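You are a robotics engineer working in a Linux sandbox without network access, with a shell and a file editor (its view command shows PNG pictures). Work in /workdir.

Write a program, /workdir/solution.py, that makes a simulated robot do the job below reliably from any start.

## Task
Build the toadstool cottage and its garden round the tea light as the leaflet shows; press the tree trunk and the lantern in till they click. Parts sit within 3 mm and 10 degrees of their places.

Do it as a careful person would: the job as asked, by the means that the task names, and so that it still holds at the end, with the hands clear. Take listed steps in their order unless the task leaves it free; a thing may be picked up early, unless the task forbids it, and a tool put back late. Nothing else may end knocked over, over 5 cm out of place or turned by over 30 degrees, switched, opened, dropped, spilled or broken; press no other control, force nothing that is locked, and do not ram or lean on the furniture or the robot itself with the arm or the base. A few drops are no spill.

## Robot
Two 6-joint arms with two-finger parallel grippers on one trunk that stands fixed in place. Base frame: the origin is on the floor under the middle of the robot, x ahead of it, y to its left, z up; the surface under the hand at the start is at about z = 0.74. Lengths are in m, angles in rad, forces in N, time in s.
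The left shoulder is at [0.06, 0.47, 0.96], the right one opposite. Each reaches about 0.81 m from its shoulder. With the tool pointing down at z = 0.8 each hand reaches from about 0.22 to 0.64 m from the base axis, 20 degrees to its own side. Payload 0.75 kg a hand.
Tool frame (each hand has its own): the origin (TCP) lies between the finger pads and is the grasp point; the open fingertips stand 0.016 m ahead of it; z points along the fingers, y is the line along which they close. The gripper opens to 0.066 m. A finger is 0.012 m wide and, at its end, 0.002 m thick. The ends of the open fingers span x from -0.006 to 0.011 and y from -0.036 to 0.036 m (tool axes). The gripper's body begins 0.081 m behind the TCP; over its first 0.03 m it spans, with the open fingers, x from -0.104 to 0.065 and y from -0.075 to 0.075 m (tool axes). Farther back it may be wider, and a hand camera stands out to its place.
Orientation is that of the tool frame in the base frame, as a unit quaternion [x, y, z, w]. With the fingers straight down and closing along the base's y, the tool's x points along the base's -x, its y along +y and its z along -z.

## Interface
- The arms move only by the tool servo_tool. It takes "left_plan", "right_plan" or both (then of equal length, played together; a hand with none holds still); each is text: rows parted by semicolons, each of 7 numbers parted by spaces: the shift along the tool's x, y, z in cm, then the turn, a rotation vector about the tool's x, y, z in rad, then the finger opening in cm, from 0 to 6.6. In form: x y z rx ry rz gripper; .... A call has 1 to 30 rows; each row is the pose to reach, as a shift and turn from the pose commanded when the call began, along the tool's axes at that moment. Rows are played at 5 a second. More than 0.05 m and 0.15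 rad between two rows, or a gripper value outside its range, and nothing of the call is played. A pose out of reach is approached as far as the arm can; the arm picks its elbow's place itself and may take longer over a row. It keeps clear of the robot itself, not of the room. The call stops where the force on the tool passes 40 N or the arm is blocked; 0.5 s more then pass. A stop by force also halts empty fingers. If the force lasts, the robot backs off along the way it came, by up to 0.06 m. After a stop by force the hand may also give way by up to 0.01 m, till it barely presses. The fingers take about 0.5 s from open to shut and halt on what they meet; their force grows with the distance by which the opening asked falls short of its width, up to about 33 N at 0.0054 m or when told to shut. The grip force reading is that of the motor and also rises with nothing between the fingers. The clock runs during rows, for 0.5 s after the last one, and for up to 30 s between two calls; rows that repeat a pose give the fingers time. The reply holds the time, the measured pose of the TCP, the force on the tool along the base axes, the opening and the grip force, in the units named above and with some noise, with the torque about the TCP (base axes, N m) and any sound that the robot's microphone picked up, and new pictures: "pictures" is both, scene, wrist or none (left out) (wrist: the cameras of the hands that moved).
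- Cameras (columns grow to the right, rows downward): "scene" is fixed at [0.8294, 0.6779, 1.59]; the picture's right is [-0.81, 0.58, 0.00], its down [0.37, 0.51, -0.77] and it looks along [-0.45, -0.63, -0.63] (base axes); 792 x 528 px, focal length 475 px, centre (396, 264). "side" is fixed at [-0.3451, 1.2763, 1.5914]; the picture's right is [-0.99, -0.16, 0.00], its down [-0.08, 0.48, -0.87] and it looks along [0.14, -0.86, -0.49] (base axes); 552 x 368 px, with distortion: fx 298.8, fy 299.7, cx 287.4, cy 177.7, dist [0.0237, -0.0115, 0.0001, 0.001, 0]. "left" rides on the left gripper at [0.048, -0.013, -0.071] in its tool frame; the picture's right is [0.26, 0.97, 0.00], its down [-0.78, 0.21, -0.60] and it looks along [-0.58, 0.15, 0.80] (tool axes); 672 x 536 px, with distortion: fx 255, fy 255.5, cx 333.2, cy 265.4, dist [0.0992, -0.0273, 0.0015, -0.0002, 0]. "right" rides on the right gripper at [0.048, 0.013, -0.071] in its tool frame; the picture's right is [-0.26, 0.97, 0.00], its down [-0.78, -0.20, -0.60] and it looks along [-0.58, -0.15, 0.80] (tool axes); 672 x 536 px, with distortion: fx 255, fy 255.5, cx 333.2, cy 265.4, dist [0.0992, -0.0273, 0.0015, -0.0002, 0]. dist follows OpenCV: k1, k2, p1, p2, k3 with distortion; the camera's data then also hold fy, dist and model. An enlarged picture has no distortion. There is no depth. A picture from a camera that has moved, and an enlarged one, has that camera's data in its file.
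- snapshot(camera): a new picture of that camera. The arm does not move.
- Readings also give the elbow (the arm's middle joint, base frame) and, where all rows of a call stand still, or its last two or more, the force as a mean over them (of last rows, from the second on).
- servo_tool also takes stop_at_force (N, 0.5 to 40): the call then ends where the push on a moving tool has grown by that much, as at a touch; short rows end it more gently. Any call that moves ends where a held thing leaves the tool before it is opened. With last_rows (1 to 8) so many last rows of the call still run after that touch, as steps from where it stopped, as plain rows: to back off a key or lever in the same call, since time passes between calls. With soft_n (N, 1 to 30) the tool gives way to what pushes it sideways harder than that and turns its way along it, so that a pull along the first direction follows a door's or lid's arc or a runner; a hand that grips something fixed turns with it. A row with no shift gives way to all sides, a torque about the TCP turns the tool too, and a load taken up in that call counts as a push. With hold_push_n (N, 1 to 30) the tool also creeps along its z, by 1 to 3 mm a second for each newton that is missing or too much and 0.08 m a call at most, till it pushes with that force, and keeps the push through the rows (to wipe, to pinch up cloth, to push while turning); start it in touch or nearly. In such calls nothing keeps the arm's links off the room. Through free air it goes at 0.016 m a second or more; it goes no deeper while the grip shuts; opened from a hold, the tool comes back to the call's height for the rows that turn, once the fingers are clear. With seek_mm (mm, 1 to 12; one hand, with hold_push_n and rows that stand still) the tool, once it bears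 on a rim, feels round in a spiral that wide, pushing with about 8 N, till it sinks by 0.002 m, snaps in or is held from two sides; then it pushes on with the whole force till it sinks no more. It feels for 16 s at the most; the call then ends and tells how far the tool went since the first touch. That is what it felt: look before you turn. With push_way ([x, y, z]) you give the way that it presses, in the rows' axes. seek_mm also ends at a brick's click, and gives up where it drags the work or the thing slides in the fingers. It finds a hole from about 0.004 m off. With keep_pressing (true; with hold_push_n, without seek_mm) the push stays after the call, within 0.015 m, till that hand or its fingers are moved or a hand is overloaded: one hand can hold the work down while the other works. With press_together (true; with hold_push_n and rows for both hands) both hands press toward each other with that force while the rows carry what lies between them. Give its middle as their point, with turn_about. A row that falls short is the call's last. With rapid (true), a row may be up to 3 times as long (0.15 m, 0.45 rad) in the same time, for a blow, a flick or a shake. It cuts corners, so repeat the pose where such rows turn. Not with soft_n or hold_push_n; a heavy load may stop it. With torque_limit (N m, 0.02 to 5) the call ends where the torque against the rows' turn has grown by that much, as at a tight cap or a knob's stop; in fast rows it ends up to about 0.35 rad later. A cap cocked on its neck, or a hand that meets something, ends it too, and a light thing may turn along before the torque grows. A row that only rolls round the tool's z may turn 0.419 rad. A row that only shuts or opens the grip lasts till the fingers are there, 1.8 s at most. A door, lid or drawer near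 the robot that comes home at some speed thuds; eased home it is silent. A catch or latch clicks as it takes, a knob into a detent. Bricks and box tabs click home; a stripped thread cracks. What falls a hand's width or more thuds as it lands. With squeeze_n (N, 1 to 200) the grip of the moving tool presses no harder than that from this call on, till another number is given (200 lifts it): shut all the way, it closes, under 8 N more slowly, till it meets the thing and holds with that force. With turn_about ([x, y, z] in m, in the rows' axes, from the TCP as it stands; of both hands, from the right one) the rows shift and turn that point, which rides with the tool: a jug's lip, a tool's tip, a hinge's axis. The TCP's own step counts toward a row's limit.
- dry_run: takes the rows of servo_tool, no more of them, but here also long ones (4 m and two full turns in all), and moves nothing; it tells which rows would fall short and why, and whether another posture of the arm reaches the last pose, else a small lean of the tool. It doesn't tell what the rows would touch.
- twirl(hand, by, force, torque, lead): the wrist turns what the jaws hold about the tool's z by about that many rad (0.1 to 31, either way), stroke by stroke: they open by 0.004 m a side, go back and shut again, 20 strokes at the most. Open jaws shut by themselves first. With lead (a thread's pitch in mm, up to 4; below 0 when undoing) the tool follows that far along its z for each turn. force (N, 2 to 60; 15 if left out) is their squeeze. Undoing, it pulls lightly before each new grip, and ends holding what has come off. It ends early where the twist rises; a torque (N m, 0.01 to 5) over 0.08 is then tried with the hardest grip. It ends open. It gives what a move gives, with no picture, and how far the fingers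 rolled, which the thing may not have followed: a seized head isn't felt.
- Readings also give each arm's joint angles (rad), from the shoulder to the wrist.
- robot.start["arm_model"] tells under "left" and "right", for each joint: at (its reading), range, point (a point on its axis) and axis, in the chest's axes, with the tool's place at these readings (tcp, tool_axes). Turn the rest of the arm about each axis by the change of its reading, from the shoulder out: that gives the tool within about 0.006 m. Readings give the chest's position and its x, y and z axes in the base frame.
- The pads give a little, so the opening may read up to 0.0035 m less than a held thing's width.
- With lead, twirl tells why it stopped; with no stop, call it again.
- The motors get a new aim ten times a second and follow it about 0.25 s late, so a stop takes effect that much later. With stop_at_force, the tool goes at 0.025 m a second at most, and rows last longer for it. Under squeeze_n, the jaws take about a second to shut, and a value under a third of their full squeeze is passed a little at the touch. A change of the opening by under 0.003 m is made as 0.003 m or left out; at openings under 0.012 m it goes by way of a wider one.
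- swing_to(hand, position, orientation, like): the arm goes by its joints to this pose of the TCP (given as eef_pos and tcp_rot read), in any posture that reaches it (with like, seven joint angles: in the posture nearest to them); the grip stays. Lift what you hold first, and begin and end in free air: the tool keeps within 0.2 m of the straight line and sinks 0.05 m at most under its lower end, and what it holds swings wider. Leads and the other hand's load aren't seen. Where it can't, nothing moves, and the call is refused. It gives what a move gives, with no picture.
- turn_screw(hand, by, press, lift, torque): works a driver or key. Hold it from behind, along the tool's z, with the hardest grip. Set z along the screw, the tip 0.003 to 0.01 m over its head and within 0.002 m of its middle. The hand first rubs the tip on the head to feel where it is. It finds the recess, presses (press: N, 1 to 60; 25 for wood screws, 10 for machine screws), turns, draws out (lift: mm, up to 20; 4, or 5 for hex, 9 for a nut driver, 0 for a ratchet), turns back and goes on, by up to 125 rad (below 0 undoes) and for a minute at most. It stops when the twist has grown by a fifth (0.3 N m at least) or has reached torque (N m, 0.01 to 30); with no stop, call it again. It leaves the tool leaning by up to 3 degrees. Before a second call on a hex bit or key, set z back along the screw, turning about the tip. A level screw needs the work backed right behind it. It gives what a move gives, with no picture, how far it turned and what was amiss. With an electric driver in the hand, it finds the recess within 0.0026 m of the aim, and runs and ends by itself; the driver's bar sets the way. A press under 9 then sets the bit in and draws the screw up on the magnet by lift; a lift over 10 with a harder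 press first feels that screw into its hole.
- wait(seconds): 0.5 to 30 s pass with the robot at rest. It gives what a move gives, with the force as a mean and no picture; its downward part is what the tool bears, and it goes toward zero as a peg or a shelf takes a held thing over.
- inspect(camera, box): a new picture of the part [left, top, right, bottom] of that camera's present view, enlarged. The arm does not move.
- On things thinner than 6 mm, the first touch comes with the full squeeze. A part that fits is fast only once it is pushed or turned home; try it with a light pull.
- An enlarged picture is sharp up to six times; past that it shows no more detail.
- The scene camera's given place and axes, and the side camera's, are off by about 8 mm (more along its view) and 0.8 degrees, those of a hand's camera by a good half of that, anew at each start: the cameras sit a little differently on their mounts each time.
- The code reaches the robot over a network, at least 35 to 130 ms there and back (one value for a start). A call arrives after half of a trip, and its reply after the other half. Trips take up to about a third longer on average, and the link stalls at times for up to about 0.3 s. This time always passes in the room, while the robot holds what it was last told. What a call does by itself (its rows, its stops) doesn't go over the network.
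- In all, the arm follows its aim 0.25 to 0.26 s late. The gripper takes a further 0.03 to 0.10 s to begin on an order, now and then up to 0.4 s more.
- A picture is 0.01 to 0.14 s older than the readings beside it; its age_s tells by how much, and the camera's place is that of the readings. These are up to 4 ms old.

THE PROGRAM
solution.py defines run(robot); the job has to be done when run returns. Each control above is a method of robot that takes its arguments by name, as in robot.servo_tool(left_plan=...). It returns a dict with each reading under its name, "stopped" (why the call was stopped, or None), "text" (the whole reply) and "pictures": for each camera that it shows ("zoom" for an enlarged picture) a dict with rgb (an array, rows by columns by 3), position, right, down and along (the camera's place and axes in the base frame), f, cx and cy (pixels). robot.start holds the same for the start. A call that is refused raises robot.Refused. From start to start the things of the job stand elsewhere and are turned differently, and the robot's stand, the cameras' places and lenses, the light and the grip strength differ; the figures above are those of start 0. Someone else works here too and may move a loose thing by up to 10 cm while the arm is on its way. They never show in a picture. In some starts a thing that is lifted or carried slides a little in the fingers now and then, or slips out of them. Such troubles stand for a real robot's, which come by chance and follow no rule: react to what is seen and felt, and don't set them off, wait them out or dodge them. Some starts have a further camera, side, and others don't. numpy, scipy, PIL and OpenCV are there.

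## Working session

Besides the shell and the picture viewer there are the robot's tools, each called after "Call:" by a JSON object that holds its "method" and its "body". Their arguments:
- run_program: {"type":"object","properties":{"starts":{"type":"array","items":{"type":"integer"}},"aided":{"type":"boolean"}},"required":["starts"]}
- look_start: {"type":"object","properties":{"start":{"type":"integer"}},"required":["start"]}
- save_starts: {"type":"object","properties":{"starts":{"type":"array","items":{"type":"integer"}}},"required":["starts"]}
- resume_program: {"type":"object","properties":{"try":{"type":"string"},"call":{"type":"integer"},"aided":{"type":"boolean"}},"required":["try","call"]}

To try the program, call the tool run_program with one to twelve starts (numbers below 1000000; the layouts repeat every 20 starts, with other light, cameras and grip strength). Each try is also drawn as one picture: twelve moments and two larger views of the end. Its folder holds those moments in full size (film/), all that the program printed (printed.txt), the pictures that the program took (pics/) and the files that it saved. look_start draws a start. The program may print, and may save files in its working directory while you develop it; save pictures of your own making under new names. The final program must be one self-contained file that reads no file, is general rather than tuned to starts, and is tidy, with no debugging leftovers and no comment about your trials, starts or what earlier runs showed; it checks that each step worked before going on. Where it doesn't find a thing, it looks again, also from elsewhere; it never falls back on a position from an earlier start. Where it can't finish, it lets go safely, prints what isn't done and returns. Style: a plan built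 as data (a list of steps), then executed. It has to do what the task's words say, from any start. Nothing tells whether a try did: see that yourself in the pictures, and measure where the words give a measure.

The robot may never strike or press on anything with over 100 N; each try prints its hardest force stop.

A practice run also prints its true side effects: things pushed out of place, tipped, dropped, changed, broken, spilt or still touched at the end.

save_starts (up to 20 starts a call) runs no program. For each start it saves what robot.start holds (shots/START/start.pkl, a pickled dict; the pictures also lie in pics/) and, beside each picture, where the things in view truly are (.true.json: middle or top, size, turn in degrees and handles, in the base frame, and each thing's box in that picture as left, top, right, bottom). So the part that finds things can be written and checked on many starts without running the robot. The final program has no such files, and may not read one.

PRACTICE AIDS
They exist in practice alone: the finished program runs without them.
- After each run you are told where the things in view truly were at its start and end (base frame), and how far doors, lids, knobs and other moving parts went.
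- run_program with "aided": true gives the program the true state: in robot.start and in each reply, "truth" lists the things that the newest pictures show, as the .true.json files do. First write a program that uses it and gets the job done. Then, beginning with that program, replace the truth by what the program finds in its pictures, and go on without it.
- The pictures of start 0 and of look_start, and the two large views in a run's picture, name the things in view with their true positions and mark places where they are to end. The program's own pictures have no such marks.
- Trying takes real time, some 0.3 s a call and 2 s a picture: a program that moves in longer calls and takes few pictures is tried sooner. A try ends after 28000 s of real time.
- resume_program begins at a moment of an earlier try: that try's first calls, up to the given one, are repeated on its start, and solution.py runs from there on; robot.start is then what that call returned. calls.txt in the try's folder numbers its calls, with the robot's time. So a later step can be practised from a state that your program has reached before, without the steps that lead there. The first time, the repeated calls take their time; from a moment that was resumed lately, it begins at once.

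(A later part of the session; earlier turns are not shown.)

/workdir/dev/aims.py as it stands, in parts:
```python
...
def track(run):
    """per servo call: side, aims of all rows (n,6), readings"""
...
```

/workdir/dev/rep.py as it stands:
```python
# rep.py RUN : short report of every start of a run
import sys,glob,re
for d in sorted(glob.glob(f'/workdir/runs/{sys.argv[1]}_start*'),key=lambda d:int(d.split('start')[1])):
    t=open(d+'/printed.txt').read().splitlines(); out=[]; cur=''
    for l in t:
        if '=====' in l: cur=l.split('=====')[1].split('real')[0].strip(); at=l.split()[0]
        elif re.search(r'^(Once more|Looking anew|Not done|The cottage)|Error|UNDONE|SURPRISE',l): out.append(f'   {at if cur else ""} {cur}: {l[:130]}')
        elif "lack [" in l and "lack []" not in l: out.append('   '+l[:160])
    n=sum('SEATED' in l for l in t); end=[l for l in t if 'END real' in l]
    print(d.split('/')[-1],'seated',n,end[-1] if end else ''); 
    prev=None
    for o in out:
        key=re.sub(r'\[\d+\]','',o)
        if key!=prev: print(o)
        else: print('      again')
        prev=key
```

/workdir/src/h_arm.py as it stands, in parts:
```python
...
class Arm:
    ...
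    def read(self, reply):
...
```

```bash
cd /workdir; dmesg 2>/dev/null | tail -3; cat /sys/fs/cgroup/memory.events 2>/dev/null; dev/py dev/rep.py 022 | cut -c1-150 | awk '!/again/ || c++<0' | head -70; sed -n '/===== 10 trunk/,/SURVEY/p' runs/022_start0/printed.txt | grep -v "stops so far" | cut -c1-175 | head -60
```

```text
022_start0 seated 10 [836] END real 3430
   [32] 0 tea light: Once more, as a pose is out of reach.
   [32] 0 tea light: Looking anew, as the tea light can't be put there as it is held.
   [317] 4 window: Looking anew, as there is no way to take the window to its place.
   [590] 10 trunk: Once more, as the trunk has not clicked.
   [590] 10 trunk: Once more, as the trunk has shifted in the fingers.
   [590] 10 trunk: Looking anew, as the trunk has shifted in the fingers.
   [688] 10 trunk: Once more, as the trunk has not clicked.
   [688] 10 trunk: Once more, as the base is not where it was expected.
   [688] 10 trunk: Looking anew, as the base is not where it was expected.
   [688] 10 trunk: Looking anew, as the right arm was stopped: stopped in row 10 (right hand): the held thing left the tool; the commanded pose is no
   [811] SURVEY new: [('spot', [620.0, -236.0, -5.0])] lack ['roof', 'wall', 'trunk', 'spot'] moved [('base', 34.6), ('tea light', 31.4), ('window', 2
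   [811] 1 wall: Looking anew, as the wall has not been found.
   [836] SURVEY new: [('trunk', [479.0, -78.0, 46.0])] lack ['roof', 'wall', 'tea light', 'window', 'door', 'spot'] moved []
   [836] 0 tea light: Looking anew, as the tea light has not been found.
   [836] 0 tea light:  RuntimeError('too many rounds')
022_start1 seated 2 [180] END real 1062
   [32] 0 tea light: Once more, as the tea light has shifted in the fingers.
   [100] 1 wall: Once more, as the wall has shifted in the fingers.
   [161] 2 door: Once more, as the door has shifted in the fingers.
   [161] 2 door: Looking anew, as there is no free way for the left arm.
   [161] 2 door: Not done: door, window, roof, spot, trunk, large tier, medium tier, small tier, fence, lantern.
022_start3 seated 9 [743] END real 3014
   [32] 0 tea light: Looking anew, as the tea light is not where it was expected.
   [260] 4 window: Looking anew, as the fingers don't get round the window.
   [449] 7 spot: Looking anew, as the spot is not in its seat.
   [640] 10 trunk: Once more, as the trunk has not clicked.
   [640] 10 trunk: Once more, as the trunk has shifted in the fingers.
   [640] 10 trunk: Looking anew, as the right arm was stopped: stopped in row 5 (right hand): the arm was blocked; the commanded pose is now the meas
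   [640] 10 trunk: Looking anew, as the right arm was stopped: stopped (right hand): the held thing left the tool; the commanded pose is now the meas
   [717] SURVEY new: [('trunk', [532.0, -1.0, 45.0]), ('spot', [595.0, -176.0, 23.0])] lack ['roof', 'wall', 'spot'] moved [('base', 5.1), ('window', 
   [717] 1 wall: Looking anew, as the wall has not been found.
   [743] SURVEY new: [('fence', [590.0, -180.0, 22.0])] lack ['roof', 'wall', 'tea light', 'window', 'door', 'spot'] moved [('block', 1.9)]
   [743] 0 tea light: Looking anew, as the tea light has not been found.
   [743] 0 tea light:  RuntimeError('too many rounds')
022_start4 seated 10 [808] END real 3262
   [32] 0 tea light: Looking anew, as the tea light is not where it was expected.
   [360] 6 spot: [363] SURPRISE the spot lies otherwise than it seemed
   [555] 10 trunk: Once more, as the trunk has shifted in the fingers.
   [555] 10 trunk: Looking anew, as the trunk can't be put there as it is held.
   [634] 10 trunk: Once more, as the trunk has not clicked.
   [634] 10 trunk: Looking anew, as the right arm was stopped: stopped in row 7 (right hand): the held thing left the tool; the commanded pose is now
   [716] 10 trunk: Once more, as the right arm was stopped: stopped in row 6 (right hand): the arm was blocked; the commanded pose is now the measure
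   [716] 10 trunk: Looking anew, as the right arm was stopped: stopped in row 6 (right hand): the held thing left the tool; the commanded pose is now
   [716] 10 trunk: Looking anew, as the right arm was stopped: stopped in row 1 (right hand): the held thing left the tool; the commanded pose is now
   [757] 10 trunk: Looking anew, as the right arm was stopped: stopped in row 8 (right hand): the held thing left the tool; the commanded pose is now
   [757] 10 trunk: Looking anew, as the right arm was stopped: stopped in row 3 (right hand): the arm was blocked; the commanded pose is now the meas
   [757] 10 trunk: Looking anew, as the right arm was stopped: stopped in row 4 (right hand): the force on the tool passed its limit at 40 N (the rea
   [757] 10 trunk: Looking anew, as the right arm was stopped: stopped in row 5 (right hand): the force on the tool passed its limit at 40 N (the rea
   [757] 10 trunk:  RuntimeError('too many rounds')
022_start6 seated 0 
022_start7 seated 8 [674] END real 2560
   [32] 0 tea light: Looking anew, as the tea light can't be put there as it is held.
   [442] 7 spot: Once more, as the spot has shifted in the fingers.
   [442] 7 spot: Looking anew, as the spot is not in its seat.
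   [594] 9 spot: Looking anew, as there is no way to take the spot to its place.
   [674] 9 spot:  RuntimeError('too many rounds')
022_start8 seated 2 [173] END real 1013
   [32] 0 tea light: Looking anew, as the tea light can't be put there as it is held.
   [156] 2 door: Once more, as the door has shifted in the fingers.
   [156] 2 door: Looking anew, as there is no free way for the right arm.
   [156] 2 door: Not done: door, window, roof, spot, trunk, large tier, medium tier, small tier, fence, lantern.
022_start9 seated 4 [372] END real 1619
   [32] 0 tea light: Looking anew, as the tea light can't be put there as it is held.
   [293] 4 window: Looking anew, as there is no way to take the window to its place.
   [372] 4 window:  RuntimeError('too many rounds')
022_start10 seated 0 
   [32] 0 tea light: Looking anew, as the fingers don't get round the tea light.
022_start11 seated 11 [733] END real 3198
   [338] 8 spot: Looking anew, as the fingers don't get round the spot.
[590] ===== 10 trunk real 2252 clock 1419.5
[590] PICK trunk right [ 590.05 -300.13   39.22] tilt 22 w 13.8 open 24.8 q [ 0.3   0.7   1.48  0.08  0.59 -0.28]
[595]   m207 trunk s=0.81 n=451 d(  0.2   0.1  -0.2)mm (  0.1  -0.2   0.0)deg doubt 0.22
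[599]   m208 trunk s=0.80 n=643 d( -0.1   0.2   0.0)mm (  0.1   0.0   0.0)deg doubt 0.14
[600]   correct right d( -0.2   0.4  -1.2)mm (  0.0  -0.0  -0.0)deg
[601]   slide right [  0.18   0.11 -55.42] short [0.24 1.41 0.57] F [-0.12 -0.36  1.75] lag [  0.22  -7.55   2.02   5.67 -14.77  -5.77]
[602]   m209 trunk s=0.86 n=276 d( -0.4  -0.2   0.4)mm ( -0.0   0.2   0.0)deg doubt 0.34
[603]   fingers right span 0.0 opening 12.3 grip 19.8
[604]   slide right [ 0.  0. 35.] short [-1.24 -0.85 -1.12] F [ 0.61  0.04 -2.93] lag [ -2.24 -36.67 -12.38   3.75   2.75  -2.7 ]
[605]   m210 trunk s=0.87 n=265 d( -1.0  -1.5   0.8)mm ( -1.3   4.6   0.0)deg doubt 0.31
[605]   grip vs plan  pad in thing [-1.07 -0.46 26.8 ]
[605] PLACE trunk [540.22 -54.1    9.06] tilt 27 drop 0 open 24.5 q [ 0.73  0.9   1.09 -0.1   0.68  0.06]
[610]   m212 trunk s=0.81 n=336 d( -0.6  -0.3   0.0)mm (  0.6  -1.2   0.0)deg doubt 0.18
[610]     height 16.7 aside 2.10 turn 1.0
[611]   correct right d(  0.5   1.7  -2.3)mm (  0.0   0.0   0.0)deg
[614]   m214 trunk s=0.83 n=341 d(  0.1  -0.0  -0.1)mm (  0.0  -0.2  -0.0)deg doubt 0.18
[614]     height 15.0 aside 0.73 turn 1.2
[615]   correct right d( -0.4   0.2  -0.7)mm (  0.0   0.0   0.0)deg
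[618]   m216 trunk s=0.73 n=338 d( -0.4  -0.3   0.1)mm ( -0.0  -0.1  -0.0)deg doubt 0.20
[618]     height 16.0 aside 1.28 turn 1.3
[619]   correct right d(  0.5  -0.7  -1.7)mm (  0.0   0.0   0.0)deg
[622]   m218 trunk s=0.82 n=345 d(  0.6   0.2  -0.3)mm ( -0.1   0.0  -0.0)deg doubt 0.20
[622]     height 11.8 aside 0.65 turn 1.1
[623]   slide right [ 0.01  0.01 -5.26] short [-0.53  0.58  0.82] F [-1.49 -0.46  1.68] lag [-1.37 -8.68 -6.68 -1.73 -4.57  0.09]
[626]   m220 trunk s=0.84 n=317 d(  0.5   0.3   0.2)mm (  0.4  -0.9   0.0)deg doubt 0.23
[626]     height 6.0 aside 0.47 turn 2.1
[627]   slide right [ 0.02  0.01 -7.47] short [-0.7  -0.85 -2.9 ] F [-2.93 -2.02  3.3 ] lag [-1.47 -4.61 -5.86 -2.66 -4.64  1.51]
[630]   m222 trunk s=0.83 n=314 d( -0.4  -0.2   0.3)mm ( -0.8   1.3  -0.0)deg doubt 0.26
[630]     height 1.7 aside 0.47 turn 0.9
[632]   TEXT ['heard: snap'] {'heard': 'snap'}
[632]   press [ 0.01  0.01 -3.87] F [-1.62 -1.22  5.36] M [ 0.12 -0.15 -0.01] moved [-0.25 -0.47 -1.13] lag [-1.2  19.45  5.71 -0.3   6.85  4.4 ]
[633]   press [ 0.02  0.01 -7.75] F [0.17 0.04 6.81] M [ 0.15 -0.11  0.  ] moved [-0.02 -0.   -0.02] lag [-1.37 23.35  9.89  3.51  8.35 -4.73]
[634]   press [  0.03   0.02 -11.62] F [2.95 2.34 9.06] M [-0.05  0.03  0.03] moved [ 0.02 -0.18 -0.07] lag [-0.49 31.66 11.28  0.75 12.96  2.08]
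[635]   press [  0.04   0.03 -15.5 ] F [-0.81 -0.64 14.89] M [-0.04  0.    0.02] moved [ 0.15  0.04 -0.16] lag [ 0.33 41.91 10.65 -3.72 19.32  5.61]
[636]   press [  0.04   0.04 -19.37] F [-1.18 -0.62 16.05] M [ 0.26 -0.16  0.06] moved [ 0.04 -0.04  0.05] lag [-0.59 47.74 21.35  2.89 16.56 -1.53]
[637]   press [  0.05   0.04 -23.25] F [ 4.39  4.04 19.64] M [ 0.06 -0.06 -0.04] moved [-0.13 -0.07 -0.28] lag [ 1.63 58.85 28.76  1.5  20.15  2.71]
[638]   press [  0.06   0.05 -27.12] F [ 1.8   0.99 20.37] M [ 0.14 -0.07  0.02] moved [-0.84 -0.51 -3.9 ] lag [ 2.35 63.3  28.35  0.84 21.64  7.08]
[639]   press [  0.07   0.06 -31.  ] F [ 0.94  0.38 23.35] M [ 0.26 -0.21 -0.03] moved [-1.68 -1.4  -7.34] lag [ 1.82 68.12 36.08 -0.71 25.07  0.54]
[641]   slide right [-0.08 -0.06 34.38] short [ 9.89  5.83 31.9 ] F [ 3.13  4.12 -7.3 ] lag [ -5.46 -52.69 -11.31  -0.51  -1.85  -1.04]
Once more, as the trunk has not clicked.
[641] PLACE trunk [540.22 -54.1    9.06] tilt 26 drop 0 open 25.4 q [ 0.73  0.91  1.07 -0.08  0.71  0.04]
[643]   TEXT ['heard: pop'] {'heard': 'pop'}
[647]   m223 base s=0.85 n=218 d( -6.8  -8.4   0.1)mm (  0.2  -0.3  -4.5)deg doubt 0.12
[647]     anchor [-0.05 -0.32 -0.02]
[647]   m224 trunk s=0.60 n=440 d(  3.5   1.7   4.0)mm ( -2.3   0.2   0.0)deg doubt 0.32
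[647]     height 19.7 aside 17.74 turn 2.9
[648]   slide right [-0.05 -0.03 12.  ] short [-0.51 -1.37 -3.2 ] F [ 1.73  1.8  -2.84] lag [ -0.34 -37.33 -20.41   2.71   5.8   -4.4 ]
Once more, as the trunk has shifted in the fingers.
[648] PLACE trunk [540.22 -54.1    9.06] tilt 28 drop 0 open 25.4 q [ 0.69  0.9   1.13  0.13  0.66 -0.3 ]
[654]   m226 trunk s=0.75 n=395 d( -0.4  -0.1   5.9)mm (  0.6  -0.0  -0.0)deg doubt 0.26
[654]     height 22.2 aside 0.79 turn 0.8
[655]   slide right [ 0.09  0.04 12.  ] short [-1.61 -0.58 -3.01] F [ 1.58  0.91 -3.21] lag [  0.73 -44.05  -4.69   2.19  -6.5    3.28]
Looking anew, as the trunk has shifted in the fingers.
[655] PLACE trunk [ 405.64 -164.67    0.73] tilt 0 drop 8 open 25.4 q [ 0.73  0.65  1.54 -0.05  0.96  0.2 ]
[658]   m227 trunk s=0.89 n=258 d( -0.8  -0.2   0.9)mm ( -0.9   2.4  -0.3)deg doubt 0.57
[659]   slide right [ -0.    -0.   -19.11] short [-0.4   0.67 -1.07] F [-1.7  -1.42  5.71] lag [  1.34  -6.88   3.14  -0.17 -12.52   1.52]
[661]   slide right [ 0.  0. 25.] short [ 0.26 -0.21 -0.32] F [ 0.58  0.33 -2.91] lag [  2.02 -33.64 -14.38   3.77   5.35  -2.46]
[688] CONFIRM ['trunk 0.04/221 0.5', 'roof 0.89/442 1.1', 'wall 0.68/359 1.5', 'tea light 0.00/0 0.0', 'window 0.00/0 0.0', 'window 0.44/23 0.5', 'door 0.65/64 1.4', 'spot 0.6
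[688] SURVEY new: [('trunk', [442.0, -145.0, 7.0])] lack [] moved [('roof', 1.7), ('door', 2.0)]
[688] ===== 10 trunk real 2639 clock 1679.8
```

```bash
cd /workdir && for s in 0 1 3 7; do echo "--- $s"; sed -n '/===== 0 tea/,/SURVEY\|SEATED/p' runs/022_start$s/printed.txt | grep -v "CONFIRM\|correct\|anchor" | cut -c1-135 | head -17; done
```

```text
--- 0
[32] ===== 0 tea light real 415 clock 88.6
[32] PICK tea light left [425.92  10.98  15.66] tilt 22 w 30.0 open 41.0 q [-0.86  0.81  1.33 -0.08  0.63  0.05]
[34]   m1 tea light s=0.78 n=375 d( -0.2  -0.5  -0.6)mm (  0.6  -0.5  -0.0)deg doubt 0.23
[37]   m2 tea light s=0.81 n=614 d(  0.4   0.5   0.4)mm ( -0.5   0.1  -0.0)deg doubt 0.12
[40]   slide left [ -0.22  -0.52 -28.68] short [ 1.36 -1.63  3.27] F [-2.07  2.24  1.62] lag [  2.79  -9.88  -2.93  -3.75 -10.8    5.57
[41]   m3 tea light s=0.84 n=297 d(  0.5  -0.5  -0.5)mm (  0.3   0.4   0.0)deg doubt 0.17
[42]   slide left [ 0.   0.  28.1] short [-1.9   1.58 -1.76] F [ 0.42 -0.38 -3.19] lag [  0.04 -40.76 -13.43  -5.78   4.23   4.96]
[46]   slide left [ -0.2   -0.32 -27.68] short [-0.42 -0.3  -0.97] F [ 0.42 -0.68  1.37] lag [ 2.53 -6.49 -0.32 -0.91 -5.93  0.05]
[47]   m4 tea light s=0.84 n=304 d( -0.0   0.1   0.0)mm (  0.1   0.1   0.0)deg doubt 0.16
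[48]   fingers left span 0.0 opening 27.7 grip 18.8
[49]   slide left [ 0.  0. 35.] short [-0.38 -0.49  0.49] F [ 0.53 -0.63 -2.67] lag [ -2.   -42.34  -6.14   2.54  -9.34  -5.17]
[50]   m5 tea light s=0.83 n=275 d(  0.4   0.2   0.8)mm ( -0.2  -0.2  -0.0)deg doubt 0.18
[50]   grip vs plan  pad in thing [-0.16 -0.06 13.38]
[50] PLACE tea light [531.89  23.98  20.07] tilt 22 drop 0 open 40.2 q [-0.73  1.02  0.83 -0.04  0.92 -0.05]
[55]   m7 tea light s=0.72 n=435 d( -0.8   0.4   0.2)mm ( -0.6  -0.3   0.0)deg doubt 0.14
[55]     height 11.4 aside 1.52 turn 0.4
[59]   m9 tea light s=0.66 n=442 d( -0.0   0.0  -0.4)mm ( -0.0  -0.2   0.0)deg doubt 0.16
--- 1
[32] ===== 0 tea light real 435 clock 90.3
[32] PICK tea light right [ 332.97 -336.04   15.48] tilt 8 w 30.0 open 41.0 q [ 0.33  0.3   2.29  0.27  0.56 -1.92]
[34]   m1 tea light s=0.87 n=391 d( -0.0   0.0   0.0)mm (  0.3  -0.6  -0.0)deg doubt 0.19
[38]   m2 tea light s=0.84 n=627 d(  0.0   0.0  -0.0)mm ( -0.4   0.5   0.0)deg doubt 0.11
[39]   slide right [  0.55   0.39 -29.83] short [ 1.3  -0.09 -0.32] F [-0.36 -0.11  1.89] lag [  0.67  -2.18   3.81   8.39 -13.93  -8.5
[40]   m3 tea light s=0.82 n=303 d( -0.1   0.2  -0.4)mm ( -0.1   0.0   0.0)deg doubt 0.16
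[41]   fingers right span 0.0 opening 28.0 grip 18.0
[42]   slide right [ 0.  0. 35.] short [-1.09 -0.2   0.43] F [ 0.19 -0.58 -3.56] lag [  2.   -19.3  -13.56  -2.49   8.01  -0.84]
[43]   m4 tea light s=0.78 n=275 d( -0.4  -0.2   0.0)mm ( -0.2  -0.0  -0.0)deg doubt 0.19
[43]   grip vs plan  pad in thing [-0.61  0.3  13.42]
[43] PLACE tea light [481.88 -66.    20.08] tilt 8 drop 0 open 40.5 q [ 0.74  0.89  1.06  0.04  1.03 -0.1 ]
[48]   m6 tea light s=0.74 n=463 d( -0.9  -0.3   0.4)mm (  0.2  -0.0  -0.0)deg doubt 0.13
[48]     height 10.8 aside 2.11 turn 0.1
[52]   m8 tea light s=0.67 n=468 d( -0.0   0.1  -0.2)mm (  0.3  -0.1  -0.0)deg doubt 0.14
[52]     height 12.1 aside 1.06 turn 0.6
[56]   m10 tea light s=0.80 n=474 d(  0.2   0.1   0.4)mm ( -0.3   0.1   0.0)deg doubt 0.12
[56]     height 6.0 aside 1.51 turn 0.6
--- 3
[32] ===== 0 tea light real 450 clock 89.8
[32] PICK tea light left [327.93 257.9   15.46] tilt 15 w 30.0 open 41.0 q [-0.82  0.38  2.16  0.42  0.6  -1.79]
[34]   m1 tea light FAILED
Looking anew, as the tea light is not where it was expected.
[60] SURVEY new: [('tea light', [384.0, 195.0, 15.0])] lack [] moved [('block', 2.2)]
[60] ===== 0 tea light real 586 clock 210.4
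[60] PICK tea light left [384.12 194.88  15.48] tilt 15 w 30.0 open 41.0 q [-0.79  0.5   1.92  0.31  0.56 -1.11]
[62]   m2 tea light s=0.84 n=439 d( -0.1  -0.1  -0.2)mm ( -0.1   0.3  -0.0)deg doubt 0.16
[66]   m3 tea light s=0.81 n=673 d(  0.1   0.0   0.1)mm (  0.2  -0.3  -0.0)deg doubt 0.10
[69]   slide left [  0.12  -0.17 -27.39] short [-0.68 -0.17 -0.33] F [ 0.71 -0.64  1.84] lag [ 1.53 -3.59 -4.2   3.69  2.06 -7.35]
[70]   m4 tea light s=0.76 n=317 d(  0.4   0.1  -0.3)mm (  0.0  -0.1  -0.0)deg doubt 0.15
[71]   fingers left span 0.0 opening 28.1 grip 17.3
[72]   slide left [ 0.  0. 35.] short [ 0.54  1.22 -1.58] F [-0.06  0.29 -2.82] lag [ -1.49 -27.79 -14.15  -0.98   2.68   3.67]
[73]   m5 tea light s=0.79 n=295 d(  0.2   0.2   1.0)mm (  0.1   0.1   0.0)deg doubt 0.16
[73]   grip vs plan  pad in thing [ 0.32 -0.03 12.32]
[73] PLACE tea light [531.93  83.98  20.08] tilt 15 drop 0 open 36.1 q [-0.7   0.97  0.91  0.04  1.01 -0.37]
[78]   m7 tea light s=0.69 n=460 d( -0.6   0.0   0.2)mm ( -0.6  -0.3   0.0)deg doubt 0.15
--- 7
[32] ===== 0 tea light real 449 clock 90.4
[32] PICK tea light left [ 272.92 -181.02   15.57] tilt 30 w 30.0 open 41.0 q [-1.21  1.09  0.82 -0.27  0.73 -2.63]
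[34]   m1 tea light s=0.80 n=404 d(  0.0   0.1  -0.1)mm (  1.0   0.4   0.0)deg doubt 0.18
[37]   m2 tea light s=0.84 n=631 d( -0.0   0.1   0.0)mm ( -0.4   0.0  -0.0)deg doubt 0.13
[38]   slide left [  0.67   0.11 -28.58] short [ 1.5   0.09 -1.01] F [-0.6   1.65  1.88] lag [  0.26  -5.41 -11.26  -2.94   0.22   3.05
[39]   m3 tea light s=0.81 n=299 d(  0.0   0.0  -0.2)mm ( -0.0  -0.3  -0.0)deg doubt 0.23
[40]   fingers left span 0.0 opening 28.1 grip 19.0
[41]   slide left [ 0.  0. 35.] short [-0.52  0.48 -2.38] F [ 0.91 -3.16 -2.96] lag [  1.7  -46.12  -7.33   1.2   -1.64   0.12]
[42]   m4 tea light s=0.77 n=289 d( -0.6  -0.6   2.6)mm ( -0.1  -2.0  -0.0)deg doubt 0.27
[42]   grip vs plan  pad in thing [-0.23  0.41 11.54]
Looking anew, as the tea light can't be put there as it is held.
[42] PLACE tea light [336. 135.   0.] tilt 30 drop 1 open 40.6 q [-0.97  0.9   1.19  0.14  1.53  0.21]
[45]   m5 tea light s=0.77 n=283 d(  0.0   0.3  -0.9)mm (  0.4  -0.3   0.0)deg doubt 0.26
[46]   slide left [ -0.    -0.   -13.38] short [ 0.87 -0.7  -0.11] F [0.19 1.21 5.06] lag [-2.26 -4.8  -4.15  0.48 -1.89 -2.6 ]
[48]   slide left [ 0.  0. 25.] short [ 0.3  -0.48  1.56] F [ 2.35 -3.55 -3.  ] lag [ -0.3  -36.45  -6.91   4.64   3.76   5.21]
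[75] SURVEY new: [] lack [] moved [('rack', 1.8)]
[75] ===== 0 tea light real 660 clock 269.6
```

```bash
cd /workdir && sed -n '/^\[59\]/,/SURVEY/p' runs/022_start0/printed.txt | grep -v "CONFIRM\|anchor" | cut -c1-135 | head -14; echo ---1; sed -n '/^\[56\]/,/SEATED/p' runs/022_start1/printed.txt | grep -v "CONFIRM\|anchor" | cut -c1-135 | head -24; echo; sed -n '/===== 2 door/,/no free/p' runs/022_start8/printed.txt | grep -v "CONFIRM\|anchor" | cut -c1-135 | head -40
```

```text
[59]   m9 tea light s=0.66 n=442 d( -0.0   0.0  -0.4)mm ( -0.0  -0.2   0.0)deg doubt 0.16
[59]     height 10.6 aside 0.63 turn 0.5
[60]   correct left d(  0.2   0.4  -1.3)mm (  0.0   0.0   0.0)deg
[63]   m11 tea light s=0.78 n=446 d(  0.1  -0.1   0.2)mm (  0.2   0.3  -0.0)deg doubt 0.13
[63]     height 7.4 aside 0.97 turn 0.2
[64]   correct left d(  0.2  -0.6   1.3)mm (  0.0   0.0   0.0)deg
[67]   m13 tea light s=0.77 n=445 d(  0.0  -0.0   0.0)mm ( -0.0  -0.3   0.0)deg doubt 0.13
[67]     height 7.5 aside 1.29 turn 0.1
[68]   correct left d(  0.5  -0.7   1.2)mm (  0.0   0.0   0.0)deg
[71]   m15 tea light s=0.53 n=400 d(  0.7  -0.1  -1.1)mm (  0.6   0.4   0.0)deg doubt 0.18
[71]     height 10.6 aside 2.18 turn 0.2
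[72]   correct left d( -1.3   1.2  -1.3)mm (  0.0   0.0   0.0)deg
[75]   m17 tea light s=0.68 n=444 d(  0.2  -0.7   0.9)mm ( -5.0  -5.8  -0.0)deg doubt 0.17
[75]     height 10.8 aside 1.94 turn 7.4
---1
[56]   m10 tea light s=0.80 n=474 d(  0.2   0.1   0.4)mm ( -0.3   0.1   0.0)deg doubt 0.12
[56]     height 6.0 aside 1.51 turn 0.6
[57]   correct right d(  0.9   0.5   2.7)mm (  0.0   0.0   0.0)deg
[60]   m12 tea light s=0.71 n=459 d(  0.9   1.0   0.0)mm (  5.6  -5.1  -0.0)deg doubt 0.14
[60]     height 11.1 aside 2.15 turn 7.4
[61]   correct right d( -0.9  -1.5  -1.8)mm ( -5.7   4.7  -0.0)deg
[64]   m14 tea light s=0.71 n=460 d(  0.0   0.1  -0.5)mm (  0.3  -0.3  -0.0)deg doubt 0.13
[64]     height 8.7 aside 3.40 turn 0.9
[65]   correct right d( -2.4  -1.8   0.2)mm (  0.0   0.0   0.0)deg
[68]   m16 tea light s=0.77 n=464 d(  0.2   0.3   0.3)mm (  0.8  -0.7  -0.0)deg doubt 0.12
[68]     height 9.4 aside 2.44 turn 1.7
[69]   slide right [-0.01 -0.   12.  ] short [-1.77 -0.53 -1.36] F [ 0.17  0.18 -3.19] lag [  2.25 -40.45 -11.98   0.58  -0.72   6.62]
Once more, as the tea light has shifted in the fingers.
[69] PLACE tea light [481.88 -66.    20.08] tilt 1 drop 0 open 40.5 q [ 0.76  0.98  0.86  0.01  1.26 -2.  ]
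[75]   m18 tea light s=0.79 n=422 d( -0.1  -0.1   0.1)mm (  0.2  -0.0  -0.0)deg doubt 0.13
[75]     height 8.3 aside 2.57 turn 0.3
[76]   correct right d(  1.3   1.7   0.4)mm (  0.0   0.0   0.0)deg
[79]   m20 tea light s=0.73 n=424 d(  0.1   0.2  -0.2)mm (  0.0  -0.0  -0.0)deg doubt 0.14
[79]     height 11.3 aside 2.13 turn 0.2
[80]   correct right d(  0.0  -1.8  -2.0)mm (  0.0   0.0   0.0)deg
[83]   m22 tea light s=0.77 n=430 d( -0.2  -0.2  -0.2)mm ( -0.2  -0.1  -0.0)deg doubt 0.13
[83]     height 11.5 aside 0.96 turn 0.2
[84]   correct right d( -0.7  -0.0  -2.2)mm (  0.0   0.0   0.0)deg
[87]   m24 tea light s=0.80 n=430 d(  0.2   0.1   0.3)mm (  0.2   0.1  -0.0)deg doubt 0.13

[156] ===== 2 door real 946 clock 480.7
[156] PICK door left [383.92 253.08  17.65] tilt 15 w 14.0 open 25.0 q [-0.49  0.53  1.78 -0.28  1.04  2.48]
[159]   m40 door s=0.95 n=417 d(  0.1  -0.0   0.1)mm ( -0.1  -0.2   0.0)deg doubt 0.11
[162]   m41 door s=0.95 n=624 d( -0.0   0.1  -0.0)mm (  0.0   0.1  -0.1)deg doubt 0.07
[163]   slide left [  0.2   -0.31 -14.76] short [-0.02  0.58  0.35] F [ 0.6  -0.27  1.51] lag [-2.34 -5.35 -1.71 -3.69  3.54  2.2 ]
[164]   m42 door s=0.94 n=264 d( -0.3  -0.1  -0.2)mm ( -0.1   0.5  -0.2)deg doubt 0.24
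[165]   fingers left span 0.0 opening 13.3 grip 16.1
[166]   slide left [ 0.  0. 35.] short [-0.71 -0.45 -0.42] F [ 0.73 -0.13 -2.99] lag [ -0.55 -28.56 -15.78   1.7    8.79  -0.32]
[167]   m43 door s=0.93 n=221 d(  0.6   0.6   0.7)mm (  2.0   0.3  -0.1)deg doubt 0.29
[167]   grip vs plan d(  0.3  -0.9  -0.8)mm (  2.2  -0.3  -0.3)deg pad in thing [ 0.28  0.66 30.84]
[167] PLACE door [467.29  33.81  26.48] tilt 15 drop 0 open 25.8 q [-0.76  0.88  1.   -0.25  1.06  0.87]
[172]   m45 door s=0.86 n=362 d(  0.8   0.0  -3.3)mm ( -0.4  -2.0  -0.1)deg doubt 0.11
[172]     height 44.5 aside 0.23 turn 1.8
[173]   slide left [-0.03  0.01 12.  ] short [-0.4   0.88 -2.28] F [ 0.88 -0.91 -2.93] lag [  0.77 -44.47  -8.45   0.49  -1.16  -5.18]
Once more, as the door has shifted in the fingers.
[173] PLACE door [467.29  33.81  26.48] tilt 15 drop 0 open 25.5 q [-0.75  0.9   0.93 -0.26  1.13  0.86]
Looking anew, as there is no free way for the right arm.
```

```bash
cd /workdir && cat dev/aims.py | head -40; cat > dev/st.py <<'E'
# st.py RUN : per fitting, the sequence of corrections / slides
import sys,glob,re,collections
by=collections.defaultdict(list)
for d in sorted(glob.glob(f'/workdir/runs/{sys.argv[1]}_start*'),key=lambda d:int(d.split('start')[1])):
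    seq=None
    for l in open(d+'/printed.txt'):
        m=re.search(r'PLACE (\D+) \[',l)
        if m: seq=[]; by[m[1]].append((d.split('start')[1],seq))
        elif 'PICK' in l or '=====' in l: seq=None
        elif seq is not None:
            m=re.search(r'height (\S+) aside (\S+) turn (\S+)',l)
            if m: seq.append('%.0f/%.1f'%(float(m[1]),float(m[2]))+('t%.0f'%float(m[3]) if float(m[3])>2.5 else ''))
            elif ' slide ' in l: seq.append('v' if float(re.search(r'slide \w+ \[(.*?)\]',l)[1].split()[2])<0 else '^')
            elif 'press' in l: seq.append('P')
            elif 'heard' in l: seq.append(re.search(r"heard: (\w+)",l)[1])
            elif l.startswith(('Once','Looking')): seq.append('!'+' '.join(l.split()[-3:]))
for k,v in by.items():
    if len(sys.argv)>2 and k not in sys.argv[2:]: continue
    print(k)
    for s,seq in v:
        if any('/' in x for x in seq): print('  ',s,' '.join(seq))
E
dev/py dev/st.py 022 wall door window roof spot | cut -c1-200
```

```text
from lib import *
def track(run):
    """per servo call: side, aims of all rows (n,6), readings"""
    L=logs.load(run); aim={}; out=[]
    for n,name,kw,r,dt in L:
        def q(s):
            g=1 if s=='right' else -1; v=r[s+'_joint angles']; return np.array([g*v[0],v[1],v[3],g*v[4],v[5],g*v[6]])
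        if name=='swing_to':
            s=kw['hand']; g=1 if s=='right' else -1; aim[s]=pose(Rotation.from_quat(kw['orientation']).as_matrix(),np.array(kw['position'])-[0.06,-0.47*g,0.96])
        if name=='servo_tool':
            for s in('left','right'):
                if s+'_plan' in kw and s in aim:
                    rows=np.array([[float(x) for x in t.split()] for t in kw[s+'_plan'].split(';')])
                    Ts=np.array([aim[s]@pose(turn(w[3:6]),w[:3]/100) for w in rows]); aim[s]=Ts[-1]
                    out.append((n,s,backward(Ts),q(s),r,kw))
    return out
if __name__=='__main__':
    a,b=map(int,sys.argv[2:4]); last={}
    for n,s,A,q,r,kw in track(sys.argv[1]):
        if a<=n<=b and s in last:
            k=max(0,len(A)-9)
            print(n,s[0],len(A),'daim',(A[-1]-last[s][0])*1e3,'dq',(q-last[s][1])*1e3,'lag',(A[-1]-q)*1e3,'final',np.round((A[-1]-A[k])*1e3))
        last[s]=A[-1],q
wall
   0 10/1.3 14/1.9 7/3.0 11/0.9 11/1.8 9/0.7 v 4/0.8 v -0/0.4 ^ -0/0.2
   1 6/0.2t6 ^ !in the fingers.
   1 11/1.5 14/1.1 10/0.9 9/1.1 11/0.2 v 2/0.6 v 0/0.7 ^ 0/0.7
   3 12/1.6 12/2.0 8/0.7 11/0.3 v 3/0.2 v 0/0.6 ^ -0/0.7
   4 10/1.9 14/1.1 10/0.5 v 3/0.3 v 0/0.3 ^ 0/0.4
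   7 12/0.7 11/1.1 12/0.5 v 1/0.7 v 0/0.4 ^ 0/0.4
   8 10/1.8 14/1.2 9/0.8 10/0.2 v 2/0.4 v 0/0.5 ^ 0/0.5
   9 11/1.0 9/0.5 v 5/0.6 10/1.7 9/0.2 v 4/0.6 v 0/0.6 ^ -0/0.6
   11 12/1.1 12/1.1 9/1.4 10/0.5 v 2/0.1 v 0/0.8 ^ -0/0.8
   12 10/0.7 11/0.7 12/0.3 v 0/0.5 ^ 0/0.2
   13 10/1.7 13/0.4 v 2/0.1 v 0/0.2 ^ 0/0.5
door
   0 48/1.6 48/0.7 46/0.6 v 41/0.3 v 7/0.5 ^ 1/0.5
   1 43/1.8t3 ^ !in the fingers.
   3 49/2.2 49/1.6 46/0.9 46/0.3 v 39/0.4 v 19/0.2 ^ 0/0.5
   4 48/1.8t3 48/0.6 v 42/1.3 43/6.2t4 45/5.8t5 48/0.3 v 38/0.6 v 0/0.9 ^ 1/0.8
   7 47/1.6 50/1.3 46/1.0 44/0.8 47/1.8 49/1.2 47/1.5 45/1.0 46/0.2 v 39/0.0 v 0/0.8 ^ 0/0.7
   8 44/0.2 ^ !in the fingers.
   9 48/1.7 48/0.6 v 39/0.4 v 8/0.4 ^ 0/0.6
   11 49/2.1 48/0.3 v 38/0.6 v 1/0.3 ^ 0/0.3
   12 48/1.2 49/2.0 48/1.4 45/0.5 v 40/0.4 v 6/0.7 ^ 1/0.7
   13 48/1.8 49/0.8 48/0.5 v 39/0.7 v 0/0.8 ^ 0/0.8
window
   0 32/2.6 33/1.1 30/0.2 v 25/0.8 v 9/0.2 ^ -0/0.4
   0 33/0.7 33/0.9 31/0.5 v 24/0.1 v 13/0.7 ^ 0/0.3
   3 33/1.6 33/1.2 28/2.1 32/0.8 32/1.8 34/1.2 28/1.2 32/1.8 31/0.9 v 23/0.6 v 1/0.4 ^ 0/0.1
   3 32/1.7 33/0.2 v 24/0.2 v 0/0.3 ^ 0/0.4
   4 33/1.7 32/1.0 32/1.2 31/1.0 33/1.3 30/1.0 30/0.2 v 25/0.5 v -0/0.6 ^ 0/0.7
   4 31/1.8 32/3.7 32/1.1 32/0.7 31/1.1 31/0.8 31/0.3 v 24/0.5 v 0/0.6 ^ 0/0.5
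   7 33/1.4 33/1.1 30/1.3 33/0.5 v 23/0.5 v 0/0.8 ^ 0/0.8
   7 33/0.6 33/3.3 31/4.3 32/3.8 29/2.0 30/2.9 33/5.6 31/4.0 31/3.6 31/3.7 30/2.9 29/1.1 v 26/1.1 v 0/0.8 ^ -1/0.8
   9 33/0.4 v 25/0.5 v 7/0.3 ^ 0/0.3
   11 33/1.6 34/1.1 30/0.2 v 24/0.7 v 1/0.6 ^ 0/0.6
   11 32/2.3t4 34/0.5 v 23/0.2 v -0/0.4 ^ -0/0.5
   13 34/1.9 32/1.1 32/0.3 v 24/0.7 v 4/1.2t3 ^ 0/0.7
   13 32/1.0 33/0.5 v 25/0.2 v 2/0.7 ^ -0/0.5
roof
   0 9/1.1 12/2.1 11/0.8 9/0.7 8/0.4 v 4/1.0 v 0/0.3 ^ 0/0.4
   3 10/0.6 10/4.0 13/1.6 9/1.2 10/1.1t3 12/1.5 6/1.1 12/3.0t3 8/1.8 11/0.9 v 2/0.4 v 1/0.8 ^ -0/0.5
   4 10/1.6 10/1.4 11/1.0 10/0.8 12/1.3 10/1.0 8/1.1 12/0.5 v 1/0.5 v 0/0.9 ^ 0/0.3
   7 11/1.7 6/2.0 16/3.2 10/0.6 v 2/0.4 v 0/0.4 ^ 0/0.3
   11 11/1.4 12/0.7 11/1.4 9/1.0 11/0.7 v 5/0.9 v 0/0.3 ^ 0/0.2
   13 11/1.5 11/0.8 12/0.9 8/1.1 11/3.2t3 10/0.6 v 2/0.5 v 0/0.2 ^ 0/0.2
spot
   0 18/2.1 14/0.3 v 6/0.1 v 2/0.8 ^ 0/0.5
   0 18/2.3 14/1.3 15/0.7 13/0.7 v 7/0.2t3 v 2/0.4t3 ^ 1/0.8t7
   0 23/2.3 12/2.8 12/0.7 14/0.6 v 7/0.3 v 2/0.8 ^ 0/0.2t3
   0 18/1.0 14/0.6 15/0.6 v 6/0.6 v 1/0.4 ^ 1/0.5t5
   3 17/2.0t3 14/0.8 14/0.7 v 7/0.3 v 1/1.0t5 ^ 1/1.1t6
   3 19/3.2t4 14/1.0t3 13/0.9 14/1.2 13/0.6 v 6/0.7 v 1/0.4 ^ 1/1.3t8 ^ v P P ^ 1/1.9t10 !in its seat.
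   3 20/1.8 13/1.3 14/1.1 15/1.1 14/0.5 v 11/2.6 11/2.9 11/0.9 13/0.8 v 7/0.1 v 3/0.3 ^ 0/0.2t4
   3 18/1.4 15/0.8 13/0.4 v 7/0.1 v 1/0.2 ^ 1/0.2t4
   4 17/1.3 16/0.9 14/0.4 v 5/0.1 v 3/0.5 ^ 0/0.3t3
   4 17/1.9t4 15/0.7t3 15/0.9t4 13/0.3 v 10/1.2 10/0.4 13/2.5t4 15/1.4t7 12/0.6 v 6/0.1 v 2/0.5 ^ 1/0.2t3
   4 18/1.6 15/1.2 14/1.0 14/1.0 14/0.3 v 6/0.4 v 2/0.1 ^ 0/0.2t4
   4 21/2.0 13/1.7 14/1.2 13/0.6 v 6/0.1 v 2/0.3 ^ 1/0.1t3
   7 17/2.1 15/0.9 14/0.9 15/0.4 v 6/0.5t3 v 2/0.4 ^ 0/0.2t3
   7 18/1.9t3 14/0.7 14/0.9 13/1.1 14/0.7t4 13/0.7t3 13/3.2t8 ^ !in the fingers.
   7 16/1.6 16/0.5 v 7/1.8 v 2/1.2t3 ^ 2/1.7 ^ v P P ^ 2/1.5 !in its seat.
   7 18/2.2 14/2.8 12/1.4 14/0.5 v 7/0.4 v 2/0.3 ^ 0/0.1t4
   11 17/1.6 14/1.6 14/0.5 v 7/0.4 v 2/0.9 ^ 0/0.9t6
   11 18/3.3 15/1.6 13/0.3 v 7/0.2 v 0/0.7 ^ 1/1.2t7
   11 18/0.8 14/1.1 13/0.7 13/1.0 14/1.3 14/0.8 v 6/0.4 v 2/0.3 ^ 0/0.3t4
   11 18/1.5 14/1.0 14/0.5 v 6/0.3 v 1/0.3 ^ 0/0.1t3
   13 20/1.0t3 14/0.9 14/0.6 v 6/0.3 v 1/0.7t4 ^ 1/0.8t7
   13 18/1.9t4 15/0.8 13/0.5 v 6/0.6 v 2/0.5t5 ^ 1/1.3t7
   13 19/1.4 12/1.1 12/0.3 v 8/0.4 v 1/0.3 ^ 0/0.6t4
   13 20/1.0 12/1.7 13/0.2 v 7/0.1 v 1/0.2 ^ 0/0.3
```

```bash
cd /workdir && cat dev/logs.py | head -20; cat > dev/t_lag.py <<'E'
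from aims import *
import glob,re
rows=[]
for d in sorted(glob.glob(f'/workdir/runs/{sys.argv[1]}_start*')):
    run=d.split('/')[-1]; txt=open(d+'/printed.txt').read()
    cs={int(m) for m in re.findall(r'\[(\d+)\]   correct',txt)}
    prev={}; stop=False
    for n,s,A,q,r,kw in track(run):
        if r['stopped']: break
        if n in cs and s in prev and prev[s][0]:
            _,A0,q0=prev[s]
            rows.append((run,n,s,A,q,A0,q0))
        if len(A)>1: prev[s]=(n in cs,A,q)
pickle.dump(rows,open('/tmp/lag.pkl','wb'))
D=np.array([(A[-1]-q)-(A0[-1]-q0) for _,n,s,A,q,A0,q0 in rows])*1e3
print(len(D),'sd of change of lag',D.std(0),'mad',np.median(np.abs(D),0)*1.48)
for run,n,s,A,q,A0,q0 in rows:
    if run.endswith(sys.argv[2]) and int(sys.argv[3])<=n<=int(sys.argv[4]): print(n,s[0],'daim',(A[-1]-A0[-1])*1e3,'lag',(A[-1]-q)*1e3,'back',np.round((A[0]-A[-1])*1e3))
E
dev/py dev/t_lag.py 022 start7 280 380 | cut -c1-190; grep -n "correct\|PLACE" runs/022_start7/printed.txt | awk -F'[][]' '$2>=280 && $2<=380' | cut -c1-120
```

```text
import pickle, glob, cv2, numpy as np, os
def load(run):
    """list of (n,name,kw,reply) with picture paths attached"""
    out=[]; f=open(f'/workdir/runs/{run}/log.pkl','rb')
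    try:
        while 1: out.append(pickle.load(f))
    except EOFError: pass
    files=sorted(glob.glob(f'/workdir/runs/{run}/pics/*.png'))
    groups={}
    for p in files:
        b=os.path.basename(p)[:-4].split('_'); groups.setdefault(int(b[0]),{})[b[1]]=p
    gs=[groups[k] for k in sorted(groups)]; i=0
    for rec in out:
        d=rec[3]
        if d['pictures']:
            while set(gs[i])!=set(d['pictures']): i+=1
            for c in d['pictures']: d['pictures'][c]['path']=gs[i][c]
            i+=1
    return out
def rgb(p):
265 sd of change of lag [ 1.92  5.28 10.55  2.3   5.86  2.69] mad [1.58 3.34 6.22 1.12 3.42 2.2 ]
301 l daim [ 5.32  2.14  3.19 -0.31 -6.73  3.52] lag [-3.94 -4.94 -3.86  6.81 -2.4  -7.39] back [ 12. -48. -26. -17.  66.  40.]
305 l daim [-7.08  2.42 -4.76  1.39  4.49 -6.56] lag [  2.98  -0.53 -11.62   5.2    0.09  -4.95] back [-12. -48. -26. -11.  74.  16.]
309 l daim [ 6.22  2.82 -3.71 -1.83 -1.17  6.93] lag [-1.8  -8.71 -3.33  4.37 -3.07 -3.02] back [ 12. -48. -26. -17.  66.  40.]
313 l daim [-2.79 -4.32  2.39  0.34  2.72 -2.19] lag [-4.59 -8.02 -5.95  4.72 -0.36 -5.21] back [ 12. -48. -26. -17.  66.  40.]
317 l daim [-4.31  2.96 -7.72  0.17  5.88 -2.68] lag [ 5.09 -8.07 -1.67  4.88 -4.47 -2.89] back [-12. -48. -26. -10.  74.  16.]
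321 l daim [  9.18  -3.88  13.59  -0.44 -12.1    5.87] lag [-2.73 -2.95 -9.08  4.44 -0.57 -2.02] back [ 12. -48. -26. -17.  66.  40.]
325 l daim [-6.36  5.25 -9.99  0.71  6.52 -4.85] lag [ 4.92 -6.71 -5.07  5.15 -3.05 -5.86] back [-12. -48. -26. -11.  74.  16.]
329 l daim [ 5.41 -4.74  8.03 -0.76 -4.84  4.42] lag [-2.67 -4.45 -6.04  4.39 -0.9  -4.44] back [ 12. -48. -26. -17.  66.  40.]
333 l daim [-4.5   3.87 -7.18  0.51  4.57 -3.45] lag [ 3.83 -5.58 -7.22  4.91 -1.33 -4.89] back [-12. -48. -26. -11.  74.  16.]
337 l daim [ 6.55 -1.65  0.6  -1.95 -1.12  7.34] lag [ 3.38 -9.23 -6.62  4.95 -2.45 -4.56] back [-12. -48. -26. -11.  74.  16.]
362 r daim [-0.37  3.15 -6.47 -0.55  2.81  1.84] lag [ 1.8  -4.84 -2.38  5.49 -1.46 -2.51] back [-12. -45. -26. -11.  62.  36.]
363 r daim [-1.22  1.9   2.29  0.2  -2.61 -3.54] lag [ 3.57 -9.94  1.92  7.7  -4.07 -2.05] back [-12. -45. -26. -11.  62.  36.]
379 r daim [  0.1    5.04 -23.54   0.57  18.49  -0.8 ] lag [ 1.81 -8.29 -4.98 -1.35 -3.8   0.81] back [ -6. -28.  -7.   5.  35.  -9.]
197:[291] PLACE window [492.52  48.62  41.9 ] tilt 21 drop 0 open 25.6 q [-0.87  0.87  1.05  0.32  1.01 -1.02]
202:[297]   correct left d(  0.4  -0.0  -1.4)mm ( -0.5  -1.7  -0.4)deg
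206:[301]   correct left d(  2.1   1.9  -2.1)mm (  0.0   0.0   0.0)deg
210:[305]   correct left d( -2.5  -2.9   0.0)mm (  0.0   0.0   0.0)deg
214:[309]   correct left d(  2.9   1.7  -0.5)mm (  0.0   0.0   0.0)deg
218:[313]   correct left d( -1.5  -0.6   1.7)mm (  0.0   0.0   0.0)deg
222:[317]   correct left d( -1.2  -2.2   0.6)mm (  0.0   0.0   0.0)deg
226:[321]   correct left d(  2.9   4.3  -1.8)mm (  0.0   0.0   0.0)deg
230:[325]   correct left d( -1.8  -3.2   0.0)mm (  0.0   0.0   0.0)deg
233:[329]   correct left d(  1.6   2.7   0.3)mm (  0.0   0.0   0.0)deg
236:[333]   correct left d( -1.3  -2.3  -0.1)mm (  0.0   0.0   0.0)deg
239:[337]   correct left d(  2.6   2.4   0.7)mm (  0.0   0.0   0.0)deg
257:[361]   correct right d( -0.5  -0.9  -1.6)mm ( -0.0  -0.0   0.0)deg
258:[362]   correct right d(  0.9   0.2   0.1)mm ( -0.0  -0.0   0.0)deg
259:[363]   correct right d(  0.0  -0.7  -1.6)mm ( -0.0  -0.0   0.0)deg
266:[368] PLACE roof [492.81  73.21  63.4 ] tilt 38 drop 0 open 26.2 q [ 0.9   0.94  0.83 -0.04  0.77  0.06]
269:[375]   correct right d(  1.3   0.3  -1.0)mm (  0.0   0.0   0.0)deg
272:[379]   correct right d(  0.9   1.3   4.1)mm (  0.0   0.0   0.0)deg
```

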